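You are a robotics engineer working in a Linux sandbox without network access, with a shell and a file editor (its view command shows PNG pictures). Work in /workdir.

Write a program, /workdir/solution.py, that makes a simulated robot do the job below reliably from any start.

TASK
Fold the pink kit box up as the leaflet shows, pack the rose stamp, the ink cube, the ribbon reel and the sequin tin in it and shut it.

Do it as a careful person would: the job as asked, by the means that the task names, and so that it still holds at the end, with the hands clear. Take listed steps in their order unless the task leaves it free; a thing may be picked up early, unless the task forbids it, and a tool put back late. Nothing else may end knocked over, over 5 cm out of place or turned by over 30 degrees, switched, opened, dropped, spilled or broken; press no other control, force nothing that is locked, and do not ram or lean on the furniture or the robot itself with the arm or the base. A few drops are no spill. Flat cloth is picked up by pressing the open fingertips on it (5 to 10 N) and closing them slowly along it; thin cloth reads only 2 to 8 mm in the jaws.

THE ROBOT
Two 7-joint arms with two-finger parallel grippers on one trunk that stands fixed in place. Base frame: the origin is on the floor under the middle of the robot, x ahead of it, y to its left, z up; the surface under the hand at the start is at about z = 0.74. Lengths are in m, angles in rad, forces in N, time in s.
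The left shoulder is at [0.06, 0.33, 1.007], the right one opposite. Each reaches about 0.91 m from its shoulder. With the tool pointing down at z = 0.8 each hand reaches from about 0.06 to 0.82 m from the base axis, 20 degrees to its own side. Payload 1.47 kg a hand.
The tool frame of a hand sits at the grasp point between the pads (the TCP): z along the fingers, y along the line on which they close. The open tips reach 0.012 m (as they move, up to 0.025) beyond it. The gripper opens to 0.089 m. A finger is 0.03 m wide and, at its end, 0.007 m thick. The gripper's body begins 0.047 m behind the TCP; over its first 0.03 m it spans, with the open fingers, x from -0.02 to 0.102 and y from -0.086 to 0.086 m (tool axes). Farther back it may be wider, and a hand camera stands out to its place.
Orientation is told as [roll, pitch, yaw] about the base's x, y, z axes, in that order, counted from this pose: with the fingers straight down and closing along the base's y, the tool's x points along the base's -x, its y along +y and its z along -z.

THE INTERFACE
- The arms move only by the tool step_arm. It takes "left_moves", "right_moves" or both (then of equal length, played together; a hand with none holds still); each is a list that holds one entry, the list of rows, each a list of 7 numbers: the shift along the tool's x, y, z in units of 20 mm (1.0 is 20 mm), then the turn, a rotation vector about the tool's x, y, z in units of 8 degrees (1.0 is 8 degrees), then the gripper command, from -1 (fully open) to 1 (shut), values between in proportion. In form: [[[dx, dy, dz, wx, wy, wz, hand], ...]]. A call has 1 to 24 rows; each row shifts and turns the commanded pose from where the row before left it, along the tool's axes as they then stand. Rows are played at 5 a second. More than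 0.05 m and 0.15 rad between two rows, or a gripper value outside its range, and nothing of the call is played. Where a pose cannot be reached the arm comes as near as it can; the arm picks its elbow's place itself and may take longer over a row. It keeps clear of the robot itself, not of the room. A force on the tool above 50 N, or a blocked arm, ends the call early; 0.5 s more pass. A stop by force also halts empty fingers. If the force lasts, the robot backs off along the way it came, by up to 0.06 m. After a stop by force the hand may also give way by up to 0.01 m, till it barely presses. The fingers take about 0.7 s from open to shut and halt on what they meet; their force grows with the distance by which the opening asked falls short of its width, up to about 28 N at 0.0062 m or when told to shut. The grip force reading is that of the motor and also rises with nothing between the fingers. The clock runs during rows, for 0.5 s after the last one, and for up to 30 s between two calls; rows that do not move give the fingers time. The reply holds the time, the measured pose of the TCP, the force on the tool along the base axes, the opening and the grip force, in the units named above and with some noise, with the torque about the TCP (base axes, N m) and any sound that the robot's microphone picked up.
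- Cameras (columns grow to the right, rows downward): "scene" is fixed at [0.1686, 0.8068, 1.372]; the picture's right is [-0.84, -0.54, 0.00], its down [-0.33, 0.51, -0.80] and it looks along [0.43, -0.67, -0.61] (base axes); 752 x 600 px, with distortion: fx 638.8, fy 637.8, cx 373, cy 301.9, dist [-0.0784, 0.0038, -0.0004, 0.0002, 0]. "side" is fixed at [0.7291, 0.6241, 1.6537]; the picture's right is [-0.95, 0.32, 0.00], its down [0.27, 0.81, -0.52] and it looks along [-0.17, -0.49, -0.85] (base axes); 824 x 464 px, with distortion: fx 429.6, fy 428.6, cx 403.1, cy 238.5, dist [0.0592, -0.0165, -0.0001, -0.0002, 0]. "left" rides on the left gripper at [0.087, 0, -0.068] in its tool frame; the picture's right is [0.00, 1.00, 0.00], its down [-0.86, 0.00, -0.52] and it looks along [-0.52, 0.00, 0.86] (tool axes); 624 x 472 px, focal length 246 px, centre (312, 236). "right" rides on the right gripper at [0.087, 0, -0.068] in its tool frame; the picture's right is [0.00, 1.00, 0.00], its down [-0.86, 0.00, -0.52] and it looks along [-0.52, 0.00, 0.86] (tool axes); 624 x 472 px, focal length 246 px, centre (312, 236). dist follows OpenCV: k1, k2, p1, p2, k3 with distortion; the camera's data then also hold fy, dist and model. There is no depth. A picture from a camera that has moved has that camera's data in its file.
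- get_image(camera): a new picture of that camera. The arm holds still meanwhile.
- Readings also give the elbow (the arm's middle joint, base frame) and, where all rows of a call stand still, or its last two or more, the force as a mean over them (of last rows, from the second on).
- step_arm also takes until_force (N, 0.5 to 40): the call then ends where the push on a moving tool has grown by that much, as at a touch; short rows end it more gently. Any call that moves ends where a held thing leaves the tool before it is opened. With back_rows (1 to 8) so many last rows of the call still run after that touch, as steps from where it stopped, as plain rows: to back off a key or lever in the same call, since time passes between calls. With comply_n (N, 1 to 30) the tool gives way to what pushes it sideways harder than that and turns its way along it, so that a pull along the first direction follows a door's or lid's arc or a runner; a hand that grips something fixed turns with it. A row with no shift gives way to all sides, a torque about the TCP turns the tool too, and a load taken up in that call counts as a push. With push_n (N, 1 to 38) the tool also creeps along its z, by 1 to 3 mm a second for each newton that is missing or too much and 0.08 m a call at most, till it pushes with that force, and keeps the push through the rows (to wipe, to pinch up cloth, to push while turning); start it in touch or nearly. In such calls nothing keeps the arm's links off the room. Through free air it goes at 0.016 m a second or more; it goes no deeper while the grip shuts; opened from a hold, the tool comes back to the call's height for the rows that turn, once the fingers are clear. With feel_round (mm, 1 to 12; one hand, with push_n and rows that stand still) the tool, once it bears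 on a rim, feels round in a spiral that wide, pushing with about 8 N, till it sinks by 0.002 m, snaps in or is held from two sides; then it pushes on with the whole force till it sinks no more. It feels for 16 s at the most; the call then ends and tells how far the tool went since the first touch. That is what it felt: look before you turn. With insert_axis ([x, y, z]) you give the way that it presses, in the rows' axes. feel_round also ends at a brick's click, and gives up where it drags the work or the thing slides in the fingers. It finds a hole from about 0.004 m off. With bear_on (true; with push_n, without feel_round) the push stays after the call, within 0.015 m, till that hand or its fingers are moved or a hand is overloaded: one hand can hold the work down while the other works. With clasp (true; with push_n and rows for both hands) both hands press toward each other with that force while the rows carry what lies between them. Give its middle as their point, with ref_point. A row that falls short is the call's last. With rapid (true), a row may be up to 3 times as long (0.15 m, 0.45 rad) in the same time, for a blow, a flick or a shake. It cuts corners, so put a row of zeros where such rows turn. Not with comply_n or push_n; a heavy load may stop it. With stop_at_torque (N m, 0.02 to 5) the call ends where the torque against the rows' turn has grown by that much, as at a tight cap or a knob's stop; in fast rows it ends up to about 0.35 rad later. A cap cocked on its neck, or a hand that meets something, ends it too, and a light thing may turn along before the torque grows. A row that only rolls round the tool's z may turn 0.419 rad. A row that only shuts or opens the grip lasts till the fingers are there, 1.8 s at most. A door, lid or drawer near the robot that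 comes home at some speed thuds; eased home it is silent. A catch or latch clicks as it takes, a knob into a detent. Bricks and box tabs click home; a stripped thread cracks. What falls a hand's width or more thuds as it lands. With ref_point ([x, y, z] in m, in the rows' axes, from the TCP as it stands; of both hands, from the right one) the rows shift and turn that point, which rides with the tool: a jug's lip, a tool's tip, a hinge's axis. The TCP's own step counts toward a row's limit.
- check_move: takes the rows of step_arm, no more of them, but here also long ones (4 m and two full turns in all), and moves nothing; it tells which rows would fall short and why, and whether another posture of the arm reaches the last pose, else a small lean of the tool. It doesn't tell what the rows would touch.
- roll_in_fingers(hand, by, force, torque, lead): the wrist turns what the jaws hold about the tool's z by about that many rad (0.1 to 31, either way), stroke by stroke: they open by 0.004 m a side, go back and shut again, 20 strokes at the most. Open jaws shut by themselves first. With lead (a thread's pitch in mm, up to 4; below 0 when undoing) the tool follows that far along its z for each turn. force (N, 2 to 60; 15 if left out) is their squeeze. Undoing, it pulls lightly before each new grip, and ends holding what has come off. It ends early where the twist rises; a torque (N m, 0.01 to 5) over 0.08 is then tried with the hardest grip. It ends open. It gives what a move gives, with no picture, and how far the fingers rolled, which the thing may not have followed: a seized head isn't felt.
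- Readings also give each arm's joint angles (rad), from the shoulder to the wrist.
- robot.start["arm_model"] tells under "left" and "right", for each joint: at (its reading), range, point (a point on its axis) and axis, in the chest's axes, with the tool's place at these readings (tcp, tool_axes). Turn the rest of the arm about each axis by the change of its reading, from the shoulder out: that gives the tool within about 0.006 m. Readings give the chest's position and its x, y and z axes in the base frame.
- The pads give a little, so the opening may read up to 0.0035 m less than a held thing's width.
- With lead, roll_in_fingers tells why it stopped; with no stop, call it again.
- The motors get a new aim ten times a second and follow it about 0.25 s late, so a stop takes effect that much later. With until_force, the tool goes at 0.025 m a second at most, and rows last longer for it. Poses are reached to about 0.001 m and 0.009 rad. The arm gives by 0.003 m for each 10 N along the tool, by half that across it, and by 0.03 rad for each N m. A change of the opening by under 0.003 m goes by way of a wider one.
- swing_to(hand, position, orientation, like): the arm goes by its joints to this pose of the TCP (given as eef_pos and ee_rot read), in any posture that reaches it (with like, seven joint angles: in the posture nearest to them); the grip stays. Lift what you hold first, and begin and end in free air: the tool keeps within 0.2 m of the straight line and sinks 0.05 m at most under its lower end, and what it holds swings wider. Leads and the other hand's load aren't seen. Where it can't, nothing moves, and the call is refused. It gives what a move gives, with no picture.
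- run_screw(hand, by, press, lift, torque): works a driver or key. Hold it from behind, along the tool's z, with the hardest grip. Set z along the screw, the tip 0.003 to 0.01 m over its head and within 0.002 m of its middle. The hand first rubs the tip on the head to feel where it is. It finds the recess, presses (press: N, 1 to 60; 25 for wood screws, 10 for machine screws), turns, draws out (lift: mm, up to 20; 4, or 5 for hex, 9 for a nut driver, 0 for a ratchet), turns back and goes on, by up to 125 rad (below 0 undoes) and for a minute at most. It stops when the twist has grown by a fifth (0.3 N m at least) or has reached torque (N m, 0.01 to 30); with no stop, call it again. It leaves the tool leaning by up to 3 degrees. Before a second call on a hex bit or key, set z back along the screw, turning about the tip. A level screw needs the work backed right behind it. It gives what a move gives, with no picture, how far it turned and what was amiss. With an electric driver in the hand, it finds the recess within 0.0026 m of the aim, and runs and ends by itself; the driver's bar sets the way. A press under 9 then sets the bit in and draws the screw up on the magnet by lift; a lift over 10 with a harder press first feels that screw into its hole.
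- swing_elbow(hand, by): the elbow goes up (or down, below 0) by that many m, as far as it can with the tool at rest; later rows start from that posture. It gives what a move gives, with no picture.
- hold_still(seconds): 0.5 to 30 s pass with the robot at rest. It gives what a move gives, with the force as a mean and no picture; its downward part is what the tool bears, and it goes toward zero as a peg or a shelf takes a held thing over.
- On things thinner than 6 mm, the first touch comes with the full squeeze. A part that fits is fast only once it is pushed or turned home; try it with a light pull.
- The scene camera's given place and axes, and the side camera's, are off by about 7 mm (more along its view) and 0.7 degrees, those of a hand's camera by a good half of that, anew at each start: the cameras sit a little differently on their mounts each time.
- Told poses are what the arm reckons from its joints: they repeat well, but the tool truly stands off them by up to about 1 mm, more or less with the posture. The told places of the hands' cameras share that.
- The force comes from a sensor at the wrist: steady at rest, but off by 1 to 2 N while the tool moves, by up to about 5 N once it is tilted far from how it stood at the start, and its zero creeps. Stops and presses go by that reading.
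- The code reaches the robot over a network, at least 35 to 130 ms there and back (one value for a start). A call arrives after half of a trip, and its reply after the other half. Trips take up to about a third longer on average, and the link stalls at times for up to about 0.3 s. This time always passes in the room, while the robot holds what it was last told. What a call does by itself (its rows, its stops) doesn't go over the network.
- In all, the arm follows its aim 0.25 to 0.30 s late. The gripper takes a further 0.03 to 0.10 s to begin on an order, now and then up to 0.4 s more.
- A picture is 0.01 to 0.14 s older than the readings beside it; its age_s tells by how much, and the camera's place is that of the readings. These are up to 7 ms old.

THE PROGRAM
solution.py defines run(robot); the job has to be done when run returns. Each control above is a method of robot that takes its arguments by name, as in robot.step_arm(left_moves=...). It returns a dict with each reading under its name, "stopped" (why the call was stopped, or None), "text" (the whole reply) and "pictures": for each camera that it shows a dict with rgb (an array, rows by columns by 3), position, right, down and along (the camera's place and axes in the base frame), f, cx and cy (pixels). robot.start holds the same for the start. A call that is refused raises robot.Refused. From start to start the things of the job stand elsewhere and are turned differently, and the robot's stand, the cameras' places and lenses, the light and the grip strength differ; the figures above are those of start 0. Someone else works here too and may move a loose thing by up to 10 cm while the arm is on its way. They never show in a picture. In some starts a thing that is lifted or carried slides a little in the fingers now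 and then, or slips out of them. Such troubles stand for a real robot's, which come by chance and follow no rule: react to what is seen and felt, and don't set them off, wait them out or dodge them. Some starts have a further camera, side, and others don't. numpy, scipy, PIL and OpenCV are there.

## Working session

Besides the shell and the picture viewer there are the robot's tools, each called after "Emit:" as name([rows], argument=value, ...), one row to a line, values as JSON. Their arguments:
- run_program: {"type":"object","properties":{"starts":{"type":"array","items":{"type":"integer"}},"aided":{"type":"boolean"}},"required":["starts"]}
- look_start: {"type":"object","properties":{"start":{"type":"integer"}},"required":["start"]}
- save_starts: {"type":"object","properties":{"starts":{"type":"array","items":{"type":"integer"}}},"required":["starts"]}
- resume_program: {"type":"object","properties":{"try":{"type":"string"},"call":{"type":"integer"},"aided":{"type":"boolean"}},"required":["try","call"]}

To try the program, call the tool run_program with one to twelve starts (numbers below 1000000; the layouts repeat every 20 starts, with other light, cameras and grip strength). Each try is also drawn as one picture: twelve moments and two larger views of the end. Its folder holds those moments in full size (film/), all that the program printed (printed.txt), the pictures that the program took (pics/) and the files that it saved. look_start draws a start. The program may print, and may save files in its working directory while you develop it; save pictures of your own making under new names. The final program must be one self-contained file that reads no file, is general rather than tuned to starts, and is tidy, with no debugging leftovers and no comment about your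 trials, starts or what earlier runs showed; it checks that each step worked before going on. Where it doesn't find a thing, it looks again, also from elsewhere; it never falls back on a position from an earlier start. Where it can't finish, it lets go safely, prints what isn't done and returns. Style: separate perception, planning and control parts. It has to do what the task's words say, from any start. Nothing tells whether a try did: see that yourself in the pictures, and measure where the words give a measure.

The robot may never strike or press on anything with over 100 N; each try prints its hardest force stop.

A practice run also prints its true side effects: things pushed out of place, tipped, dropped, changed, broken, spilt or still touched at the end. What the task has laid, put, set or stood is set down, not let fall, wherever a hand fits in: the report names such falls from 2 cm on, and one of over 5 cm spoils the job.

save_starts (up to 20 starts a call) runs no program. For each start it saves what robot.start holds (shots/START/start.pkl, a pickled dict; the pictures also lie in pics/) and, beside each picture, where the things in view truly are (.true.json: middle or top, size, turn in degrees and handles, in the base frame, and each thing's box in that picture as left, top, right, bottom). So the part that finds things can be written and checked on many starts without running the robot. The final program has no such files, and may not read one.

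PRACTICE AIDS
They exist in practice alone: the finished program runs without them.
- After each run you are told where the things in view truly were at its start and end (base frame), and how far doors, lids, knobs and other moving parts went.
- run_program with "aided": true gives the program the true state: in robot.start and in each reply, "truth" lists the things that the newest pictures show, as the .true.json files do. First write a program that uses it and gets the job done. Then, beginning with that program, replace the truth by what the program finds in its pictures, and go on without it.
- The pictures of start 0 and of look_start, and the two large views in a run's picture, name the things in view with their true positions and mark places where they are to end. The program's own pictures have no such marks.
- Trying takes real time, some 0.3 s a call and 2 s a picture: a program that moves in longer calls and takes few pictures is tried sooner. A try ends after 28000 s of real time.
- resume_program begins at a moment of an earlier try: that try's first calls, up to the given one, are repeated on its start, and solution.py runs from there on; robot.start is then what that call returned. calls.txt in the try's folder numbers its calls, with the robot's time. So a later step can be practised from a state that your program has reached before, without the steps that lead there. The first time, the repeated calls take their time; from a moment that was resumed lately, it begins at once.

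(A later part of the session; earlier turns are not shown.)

```bash
cd /workdir && wc -l src/* && grep -n "def plan_work_place" -A60 src/c3_plan.py
```

```text
  162 src/a_head.py
  140 src/b_model.py
  218 src/c1_view.py
  189 src/c2_scene.py
  406 src/c3_plan.py
  147 src/d_arms.py
  446 src/e_job.py
   86 src/z_dbg.py
 1794 total
203:def plan_work_place(scene):
204-    """The place at the table's edge, between the arms, that is nearest and has the fewest things in the way."""
205-    edge, frame = scene.edge, scene.frame
206-    goals = [Frame(edge.to_base([FROM_EDGE, -y * frame.lid_side, 0]), edge.yaw, frame.lid_side) for y in range(10, 81, 10)]
207-    return min(goals, key=lambda goal: (len(in_the_way(scene, room_needed(frame, goal))), np.linalg.norm(goal.origin - frame.origin)))
208-
209-
210-def plan_shove(scene, hands, goal):
211-    """For each hand the path of its shut fingers, in that notch of the blank's end which takes the push."""
212-    frames = shove_frames(scene.frame, goal, 20)
213-    points = grid((-110, -160), (111, 321), 43.5, 0.0).reshape(-1, 3)
214-    sliding = unit((frames[10].to_base(points) - frames[9].to_base(points)) @ frames[10].axes)
215-    (across, along, _), moment = sliding.mean(axis=0), np.cross(points, sliding).mean(axis=0)[2]
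216-
217-    def weaker_push(sides):
218-        pushes = np.linalg.solve([[1, 1], [155, -300]], [across, moment - along * 85 * sides[0 if along > 0 else 1]])
219-        return min(-pushes * sides)
220-
221-    def in_notch(end, side, lean, off=0.0):
222-        axes = hand_axes(end * Y, -lean)
223-        face = -side * FINGER_END * axes[:, 1] * np.sign(axes[0, 1])
224-        face[2] = -abs(face[2])
225-        return tip_pose([(80.5 + off) * side, (313 if end > 0 else -160) + off * end, 0.6], axes, 0, face)
226-
227-    def strain(end, side, lean):
228-        pose = frames[0].pose(in_notch(end, side, lean, 7))
229-        short = max(0, 12 - spare_reach(hands[end], shifted(pose, 60 * Z)))
230-        return lean + 20 * short + max(0, 5 - clearance(pose, scene.table.tall))
231-
232-    paths = {}
233-    for end, side in zip((-1, 1), max(product((1, -1), repeat=2), key=weaker_push)):
234-        pose = partial(in_notch, end, side, min(range(0, 41, 4), key=partial(strain, end, side)))
235-        paths[hands[end]] = ([frames[0].pose(pose(off)) for off in (7, 3)] + [step.pose(pose()) for step in frames]
236-                             + [goal.pose(pose(off)) for off in (0, 0, 7)])
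237-    return paths
238-
239-
240-# =============================================================================
241-# Planning: the strokes that fold the card (box frame)
242-#
243-# An end is -1 for the hand at the front wall and 1 for the hand at the lid.
244-# Card springs back by nearly half, so each crease is bent well past its angle.
245-# =============================================================================
246-
247-Hold = namedtuple("Hold", "x y gap lean force")
248-Station = namedtuple("Station", "end hold x y camera")  # the working hand, the other's hold, and where to look from
249-Fold = namedtuple("Fold", "station catch_at push_at bend seconds enough")
250-
251-FOLDS = {
252-    "far side": Fold(Station(-1, Hold(-25, 65, OPEN, 18, 32), 50, -110, -Y), -10, -62, 158, 20, 80),
253-    "near side": Fold(Station(-1, Hold(10, 65, 55, 18, 30), -50, -110, -Y), None, -62, 154, 20, 80),
254-    "far wing": Fold(Station(1, Hold(-25, 162, OPEN, 22, 32), 45, 320, Y), 232, 276, 158, 15, 87),
255-    "near wing": Fold(Station(1, Hold(5, 162, 50, 22, 30), -45, 320, Y), None, 276, 158, 15, 87),
256-    "flap": Fold(Station(1, Hold(0, 175, 60, 25, 32), 0, 340, X), 0, 0, 114, 0, 42),
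257-}
258-BACK_EARS = Station(1, Hold(0, -150, OPEN, 10, 25), 0, 90, Y)
259-FRONT_EARS = Station(-1, Hold(0, 55, 60, 22, 32), 0, -110, -Y)
260-FRONT = FRONT_EARS._replace(y=-150, camera=X)
261-BACK = Station(1, Hold(0, -56, 50, 20, 20), 0, 340, X)
262-
263-
```

```bash
cd /workdir && cat v/dry.py
```

```text
import P
from P import *
from multiprocessing import Pool
import traceback
RUNS={}
for d in sorted(glob.glob('/workdir/runs/0[567]*/log.pkl')):
    n=d.split('/')[-2]
    if n>'059' and {0,1}<=set(pickle.load(open(d,'rb'))[1]): RUNS[int(n.split('start')[1])%20]=n
M={k:pickle.load(open(f'/workdir/runs/{n}/log.pkl','rb'))[1][1] for k,n in RUNS.items()}
class FA(Arms):
    def __init__(s,aim): s.aim=aim; s.unloaded={}; s.clicks=0; s.log=[]; s.step=0; s.job=None
    def pose(s,h): return s.aim[h]._replace(gap=s.held) if s.aim[h].gap==0 and s.held else s.aim[h]
    held=0
    def force(s,h): return 0*Z
    def play(s,paths,carrying=False,**k):
        for h,p in paths.items(): s.aim[h]=p[-1]; s.log+=[(s.step,h,q,carrying) for q in p]
    def wait(s,t): pass
    def unwind(s,h): pass
    def touch(s,h,by,force,step=2):
        s.move(h,[shifted(s.aim[h],by*0.5)],step); s.clicks+=force==25; return True
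    def grip(s,h,gap):
        s.move(h,[s.aim[h]._replace(gap=gap)]); f=sys._getframe(1)
        s.held=f.f_locals['grasp'].width if gap==0 and 'grasp' in f.f_locals else 0
        return s.held or 3
class FE:
    def look(s,c=SIDES): return [None for _ in c]
class FS(Scene):
    def follow_box(s,*a): return True
    def measure(s,v,p): return s.angle(p)
    def spot(s,*a): return True
P.lid_gap=lambda *a:0
def make(seed):
    rng=np.random.default_rng(seed); ks=sorted(M)
    while 1:
        a,b=rng.choice(ks,2); A,B=M[a],M[b]; S=FS(); t=A['table']; S.table=Table.__new__(Table); S.table.__dict__.update(t); S.edge=Frame(*t['frame'])
        off=lambda m:(t['frame'][0]-m['table']['frame'][0])
        o,yaw,ls=B['frame']; o=o+off(B)+rng.normal(0,15,3)*(1,1,0); yaw+=rng.normal(0,6)
        if rng.random()<0.3: o=o*(1,-1,1); ls=-ls
        S.frame=Frame(o,yaw,ls); card=S.frame.to_base(S.shape.surface(10))
        if S.edge.to_local(card)[:,0].min()<-40 or distance_in_plan(card,S.table.tall).min()<10: continue
        pts=np.vstack([card,S.table.tall,S.table.low])
        for name in KINDS:
            for _ in range(200):
                C=M[rng.choice(ks)]; sp=Spot(C['things'][name][0]+off(C)+rng.normal(0,25,3)*(1,1,0),rng.uniform(-180,180) if KINDS[name].symmetry else 0.); bd=body_of(name,sp)
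                if distance_in_plan(bd,pts).min()>15 and S.edge.to_local(bd)[:,0].min()>15 and np.linalg.norm(np.abs(sp.place[:2])-(60,330))<730 and (distance_in_plan(sp.place[None],S.table.roomy)<70): break
            S.things[name]=sp; pts=np.vstack([pts,bd])
        return S,f'#{seed} T{a} e{S.edge.origin[0]:.0f} w{S.table.ends["right"]:.0f} ls{ls}'
CORN=np.array(list(product((0,1),repeat=3)))
def run1(seed):
    S,d=make(seed); J=Job.__new__(Job); J.scene=S; J.eyes=FE(); J.holding=J.bending=J.carried=None
    J.arms=A=FA({h:lookout(S.edge,h) for h in SIDES}); J.goal=plan_work_place(S); out=[]
    for i,(what,step) in list(enumerate(J.steps()))[1:]:
        A.step=i
        try: step()
        except Trouble as e: out.append(f'FAIL{i}:{e}'); break
        except Exception: out.append('CRASH'+traceback.format_exc()[-300:]); break
    return J,d+f' gy{J.goal.origin[1]:.0f}',out
def one(seed):
    J,d,out=run1(seed); S=J.scene; W={}
    def note(k,v,lim):
        if v<lim: W[k]=min(W.get(k,1e9),v)
    for i,h,p,c in J.arms.log:
        note(f'reach{i}{h[0]}',spare_reach(h,p),0); note(f'roll{i}{h[0]}',170-abs(roll_of(h,p)),0)
        note(f'tall{i}{h[0]}',clearance(p,S.table.tall),-8)
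        b=hand_boxes(p.gap)[-3:]; pts=(b[:,:1]+CORN*(b[:,1:]-b[:,:1])).reshape(-1,3)@p.axes.T+p.tcp
        note(f'wall{i}',S.table.ends['right']+pts[:,1].min(),15)
        if c: note(f'high{i}',S.height-tip_of(p)[2],-100)
    return d,out+[f'{k}:{v:.0f}' for k,v in W.items()]
if __name__=='__main__':
    res=Pool(2).map(one,eval(sys.argv[1]),1)
    for d,o in res:
        if o: print(d,*o)
    print(sum(not o for d,o in res),'clean of',len(res))
```

```bash
cd /workdir && cat src/a_head.py src/c2_scene.py
```

```text
"""Fold the pink kit box, pack four things in it and shut it.

Lengths are in mm and angles in degrees, except at the robot's interface.
"""
import re
from collections import namedtuple
from contextlib import suppress
from functools import partial
from itertools import product

import cv2
import numpy as np
from scipy import ndimage, optimize, stats
from scipy.spatial import cKDTree
from scipy.spatial.transform import Rotation


class Trouble(Exception):
    """A step did not work."""


# =============================================================================
# Geometry
# =============================================================================

X, Y, Z = np.eye(3)


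def vec(*values):
    return np.array(values, float)


def unit(v):
    return v / np.linalg.norm(v, axis=-1, keepdims=True)


def cos(angle):
    return np.cos(np.radians(angle))


def sin(angle):
    return np.sin(np.radians(angle))


def wrap(angle, period=360.0):
    return (angle + period / 2) % period - period / 2


def heading(v):
    return np.degrees(np.arctan2(v[1], v[0]))


def turn(axis, angle):
    return cv2.Rodrigues(np.radians(angle) * np.asarray(axis, float))[0]


def grid(low, high, cell, z):
    """Points on a level, x down the rows and y along the columns."""
    x, y = np.meshgrid(np.arange(low[0], high[0], cell), np.arange(low[1], high[1], cell), indexing="ij")
    return np.dstack([x, y, np.full(x.shape, z)])


def distance_in_plan(points, others):
    """How far each point is from the nearest of the others, as seen from above."""
    return cKDTree(others[:, :2]).query(points[..., :2])[0]


def crossing(start, ways, low, high):
    """Where lines enter and leave a box with these corners, in lengths of their ways."""
    a, b = (low - start) / (ways + 1e-9), (high - start) / (ways + 1e-9)
    return np.minimum(a, b).max(axis=-1), np.maximum(a, b).min(axis=-1)


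OPEN = 89.0
FINGER_HALF_WIDTH = 15.0
FINGER_END = 6.5

Pose = namedtuple("Pose", "tcp axes gap")


def tip_reach(gap):
    """How far the fingertips stand beyond the TCP; they ride on 55 mm links."""
    return np.sqrt(55.0 ** 2 - (gap / 2 - 9.0) ** 2) - 29.9


def hand_axes(camera, lean_x=0.0, lean_y=0.0):
    """Tool axes with the fingers down, the camera to one side and the wrist leant to +x, +y."""
    upright = np.column_stack([camera, np.cross(-Z, camera), -Z])
    return turn(Y, lean_x) @ turn(X, -lean_y) @ upright


def tip_pose(point, axes, gap, offset=(0, 0, 0)):
    """The pose that puts the middle of the fingertips, plus offset, on point."""
    return Pose(np.asarray(point, float) - offset - axes[:, 2] * tip_reach(gap), axes, gap)


def tip_of(pose):
    return pose.tcp + pose.axes[:, 2] * tip_reach(pose.gap)


def shifted(pose, by):
    return pose._replace(tcp=pose.tcp + by)


ROW_TURN = 7.5  # degrees a row


def twist_between(a, b):
    return Rotation.from_matrix(a.axes.T @ b.axes).as_rotvec(degrees=True)


def between(a, b, count):
    """So many even steps from one pose to another."""
    twist = twist_between(a, b)
    return [Pose(a.tcp + t * (b.tcp - a.tcp), a.axes @ turn(twist, t), a.gap + t * (b.gap - a.gap))
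            for t in np.arange(1, count + 1) / count]


def subdivide(start, poses, step):
    """The poses, with enough others between them for each to be one row from the last."""
    path = []
    for a, b in zip([start] + list(poses), poses):
        rows = max(np.linalg.norm(b.tcp - a.tcp) / step, np.linalg.norm(twist_between(a, b)) / ROW_TURN, 1)
        path += between(a, b, np.ceil(rows))
    return path


SIDES = {"left": 1, "right": -1}


def shoulder(hand):
    return vec(60, 330 * SIDES[hand], 1007)


def spare_reach(hand, pose):
    """How much farther from its shoulder the wrist could be (base frame)."""
    to_flange = pose.tcp - 247 * pose.axes[:, 2] - shoulder(hand)
    along = to_flange @ pose.axes[:, 2]
    return 648 - np.hypot(along, np.sqrt(to_flange @ to_flange - along ** 2) - 76)


class Frame:
    """The box's frame: origin on the table under its floor, y to the lid, x away from the robot.

    The blank is symmetric, so with the lid on the robot's right the frame is a mirrored one.
    """

    def __init__(self, origin, yaw, lid_side):
        self.origin, self.yaw, self.lid_side = np.array(origin, float), yaw, lid_side
        self.axes = turn(Z, yaw) @ np.diag([1.0, lid_side, 1.0])

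    def to_base(self, points):
        return np.asarray(points, float) @ self.axes.T + self.origin

    def to_local(self, points):
        return (np.asarray(points, float) - self.origin) @ self.axes

    def pose(self, pose):
        axes = self.axes @ pose.axes @ np.diag([1.0, self.lid_side, 1.0])
        return Pose(self.to_base(pose.tcp), axes, pose.gap)


# =============================================================================
# Perception: the table and the things on it
# =============================================================================

Spot = namedtuple("Spot", "place yaw")  # of a thing: the middle of its underside and the heading of its length


def body_of(name, spot):
    """Points over a thing's top and round its sides."""
    kind = KINDS[name]
    angles = np.arange(0, 360, 15)[:, None]
    rays = X * cos(angles) + Y * sin(angles)
    rim = rays / np.abs(rays).max(axis=1, keepdims=True) if kind.symmetry else rays
    points = np.vstack([rim / 2 + Z, rim / 2 + Z / 2, rim[::2] / 4 + Z]) * kind.size
    return points @ turn(Z, spot.yaw).T + spot.place


def roundness(tints, offsets, band, cell):
    """For each point of a grid, how well the edges within a band round it run in circles, up to 1."""
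    down, right = np.gradient(cv2.GaussianBlur(tints, (0, 0), 1 / cell), cell, axis=(0, 1))
    edges = ((down + 1j * right) ** 2).sum(axis=-1)
    edges /= np.abs(edges) + 0.006 ** 2
    circles = band * np.exp(2j * np.angle(offsets)) / band.sum()
    return sum(cv2.filter2D(part(edges).astype(np.float32), -1, part(circles).astype(np.float32)) for part in (np.real, np.imag))


def unlikeness(view, kind, points, cell):
    """For each point of a grid, how unlike a thing's top its surroundings are."""
    weights = vec(1, 1, 0.5)
    colours, shown = view.from_above(points)
    tints = tint(colours) * weights
    layers = np.dstack([tints, (tints ** 2).sum(axis=-1) - 3 * shown]).astype(np.float32)
    reach = int(kind.rings[-1][0] / cell) + 2
    offsets = cell * grid((-reach, -reach), (reach + 1, reach + 1), 1, 0) @ (1, 1j, 0)
    discs = [np.clip((ring[0] - np.abs(offsets)) / cell + 0.5, 0, 1) for ring in kind.rings]
    bands = np.diff(discs, axis=0, prepend=0)
    means = np.array([cv2.filter2D(layers, -1, band / band.sum(), borderType=cv2.BORDER_CONSTANT) for band in bands])
    spread = (means[..., 3] + 3 - (means[..., :3] ** 2).sum(axis=-1)).mean(axis=0)
    mismatch = np.inf
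    for glare in np.arange(0, kind.gloss + 0.01, 0.25):
        errors = means[..., :3] - (1 - glare) * weights * np.array(kind.rings)[:, None, None, 1:]
        errors -= errors.mean(axis=0) * Z
        mismatch = np.minimum(mismatch, (errors ** 2).sum(axis=-1).mean(axis=0) + (0.04 * glare) ** 2)
    if not kind.symmetry:
        mismatch += (0.3 * (1 - roundness(tints, offsets, bands[-1], cell))) ** 2
    return np.sqrt(mismatch + 0.1 * spread)


def best_match(view, kind, points, cell, among=True):
    scores = np.where(among, unlikeness(view, kind, points, cell), np.inf)
    return points.reshape(-1, 3)[scores.argmin()], scores.min()


def turn_of(view, kind, top):
    """The heading of a thing's length, from where the green on its top lies."""
    inner, outer, offset = kind.green
    around = grid((-outer, -outer), (outer + 0.1, outer + 0.1), 0.5, 0.0)
    colours = view.from_above(top + around)[0]
    green = (colours @ GREEN).clip(0) / colours.mean(axis=-1)
    around = around @ (1, 1j, 0)
    ring = (np.abs(around) > inner) & (np.abs(around) < outer)
    phase = np.angle(np.sum(green * ring * np.exp(1j * kind.symmetry * np.angle(around))), deg=True)
    return phase / kind.symmetry - offset


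def find_thing(views, kind, possible, low, high, level, leniency=1.3):
    """The spot within these bounds, among the possible ones, where the thing stands on this level; or None."""
    points = grid(low, high, 2.0, level + kind.size[2])
    among = possible(points)
    top, mismatch, view = min(((*best_match(view, kind, points, 2.0, among), view) for view in views), key=lambda m: m[1])
    if mismatch > leniency * kind.limit:
        return None
    top, _ = best_match(view, kind, grid(top - 34, top + 34, 0.5, top[2]), 0.5)
    return Spot(top - kind.size[2] * Z, turn_of(view, kind, top) if kind.symmetry else 0.0)


def find_table_edge(views, height):
    """A frame on the table's near edge, with y along it."""
    points, found = grid((120, -500), (680, 500), 2.0, height), []
    for view in views:
        colours, shown = view.from_above(points)
        wood = is_wood(colours) & shown
        floor = ~wood & shown & (pinkness(colours) < IS_CARD)
        before = ndimage.minimum_filter1d(floor, 11, axis=0, origin=5)
        after = ndimage.minimum_filter1d(wood, 7, axis=0, origin=-3)
        found.append(points[1:][before[:-1] & after[1:]])
    found = np.vstack(found)
    if len(found) < 40:
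        raise Trouble("the table's edge is not in sight")
    line = stats.siegelslopes(found[:, 0] - 1, found[:, 1])
    return Frame([line.intercept, 0, height], -np.degrees(np.arctan(line.slope)), 1)


class Table:
    """The table's ends, its bare places, and the tall and the low objects that are no part of the job."""

    CELL = 4.0

    def __init__(self, views, edge, card, things):
        points = grid(*WORKSPACE, self.CELL, edge.origin[2])
        seen = [view.from_above(points) for view in views]
        bare = np.any([is_wood(colours) & shown for colours, shown in seen], axis=0)
        to_things = distance_in_plan(points, things)
        bare |= (distance_in_plan(points, card) < 10) | (to_things < 45)
        on_top = edge.to_local(points)[..., 0] > 12
        foreign = ndimage.binary_opening(np.any([shown for _, shown in seen], axis=0) & on_top & ~bare)
        labels = ndimage.label(foreign)[0]
        large = np.bincount(labels.ravel())[labels] * self.CELL ** 2 > 100 ** 2
        rim = foreign & ~ndimage.binary_erosion(foreign, np.ones((3, 3))) & (np.indices(foreign.shape).sum(axis=0) % 2 == 0)
        self.tall = np.vstack([points[rim & large] + z * Z for z in range(10, 280, 30)])
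        self.low = np.vstack([points[rim & ~large & (to_things > 90)] + z * Z for z in (10, 35, 60)])
        along = points[0, (bare & on_top).sum(axis=0) * self.CELL > 100, 1]
        self.ends = {hand: (side * along).max() for hand, side in SIDES.items()}
        room = self.CELL * ndimage.distance_transform_edt(ndimage.binary_closing(bare) & on_top)
        self.roomy = points[::2, ::2][room[::2, ::2] > 70]


GAUGES = {"front wall": (range(0, 71, 2), ["inner wall"]),
          "back wall": (range(0, 71), ["lid", "near wing", "far wing"])}


class Scene:
    """What is known of the box, the things, the table and its edge."""

    def __init__(self):
        self.frame = self.edge = self.table = None
        self.shape, self.firm = Shape({}), ()
        self.things = {}

    @property
    def height(self):
        return self.frame.origin[2]

    def angle(self, panel):
        return self.shape.angles.get(panel, 0.0)

    def expect(self, angles):
        self.shape = self.shape.bent(angles)

    def follow_box(self, views, start=None):
        """Tells whether the box's outline fits nearby, and updates its frame where the pictures fix that."""
        frame, share, fixed = fit_box(views, start or self.frame, self.shape, self.firm)
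        fits = share > 0.72 and frame.lid_side == self.frame.lid_side
        if fits and fixed:
            self.frame = frame
        return fits and is_at(frame, self.frame)

    def track_box(self, views):
        """The same, looking all over if the box is not where it was."""
        return self.follow_box(views) or self.follow_box(views, search_box(views, self.shape, self.height))

    def measure(self, views, panel):
        """Update a panel's angle to the one at which its edges, and those of panels that ride on it, show best."""
        angles, riders = GAUGES.get(panel, (range(-16, 121, 2), []))
        support = [edge_support(views, self.frame, self.shape.bent({panel: angle}), [panel, *riders]) for angle in angles]
        self.expect({panel: float(angles[np.argmax(ndimage.gaussian_filter1d(support, 1))])})
        return self.angle(panel)

    def could_stand(self, name, points):
        """Which points are on the table, within an arm's reach and not taken by another thing."""
        possible = (self.edge.to_local(points)[..., 0] > 0) & (np.abs(points[..., 1]) < 650)
        for other in self.things.keys() - {name}:
            possible &= np.linalg.norm((points - self.things[other].place)[..., :2], axis=-1) > 30
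        return possible

    def spot(self, views, name, within=None):
        """Update a thing's spot, looking within so many mm of the last one or all over; tells whether it was seen."""
        find = partial(find_thing, views, KINDS[name], partial(self.could_stand, name))
        if within:
            found = find(self.things[name].place - within, self.things[name].place + within, self.height)
        else:
            found = find(*WORKSPACE, self.height, leniency=1.0)
        if found and np.abs(self.frame.to_local(found.place)).max() < 80:
            found = find(found.place - 40, found.place + 40, self.height + CARD) or found
        if found:
            self.things[name] = found
        return found is not None

    def fits_inside(self, name, spot, margin=0.0):
        corners = self.frame.to_local(body_of(name, spot))[:, :2]
        return np.abs(corners - INSIDE_MIDDLE).max() < INSIDE_HALF - margin

    def obstacles(self, but=None):
        """Points on everything low that stands up from the table."""
        card = self.shape.surface(8)
        things = [body_of(name, spot) for name, spot in self.things.items() if name != but]
        return np.vstack([self.frame.to_base(card[card[:, 2] > 3 * CARD]), *things, self.table.low])
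```

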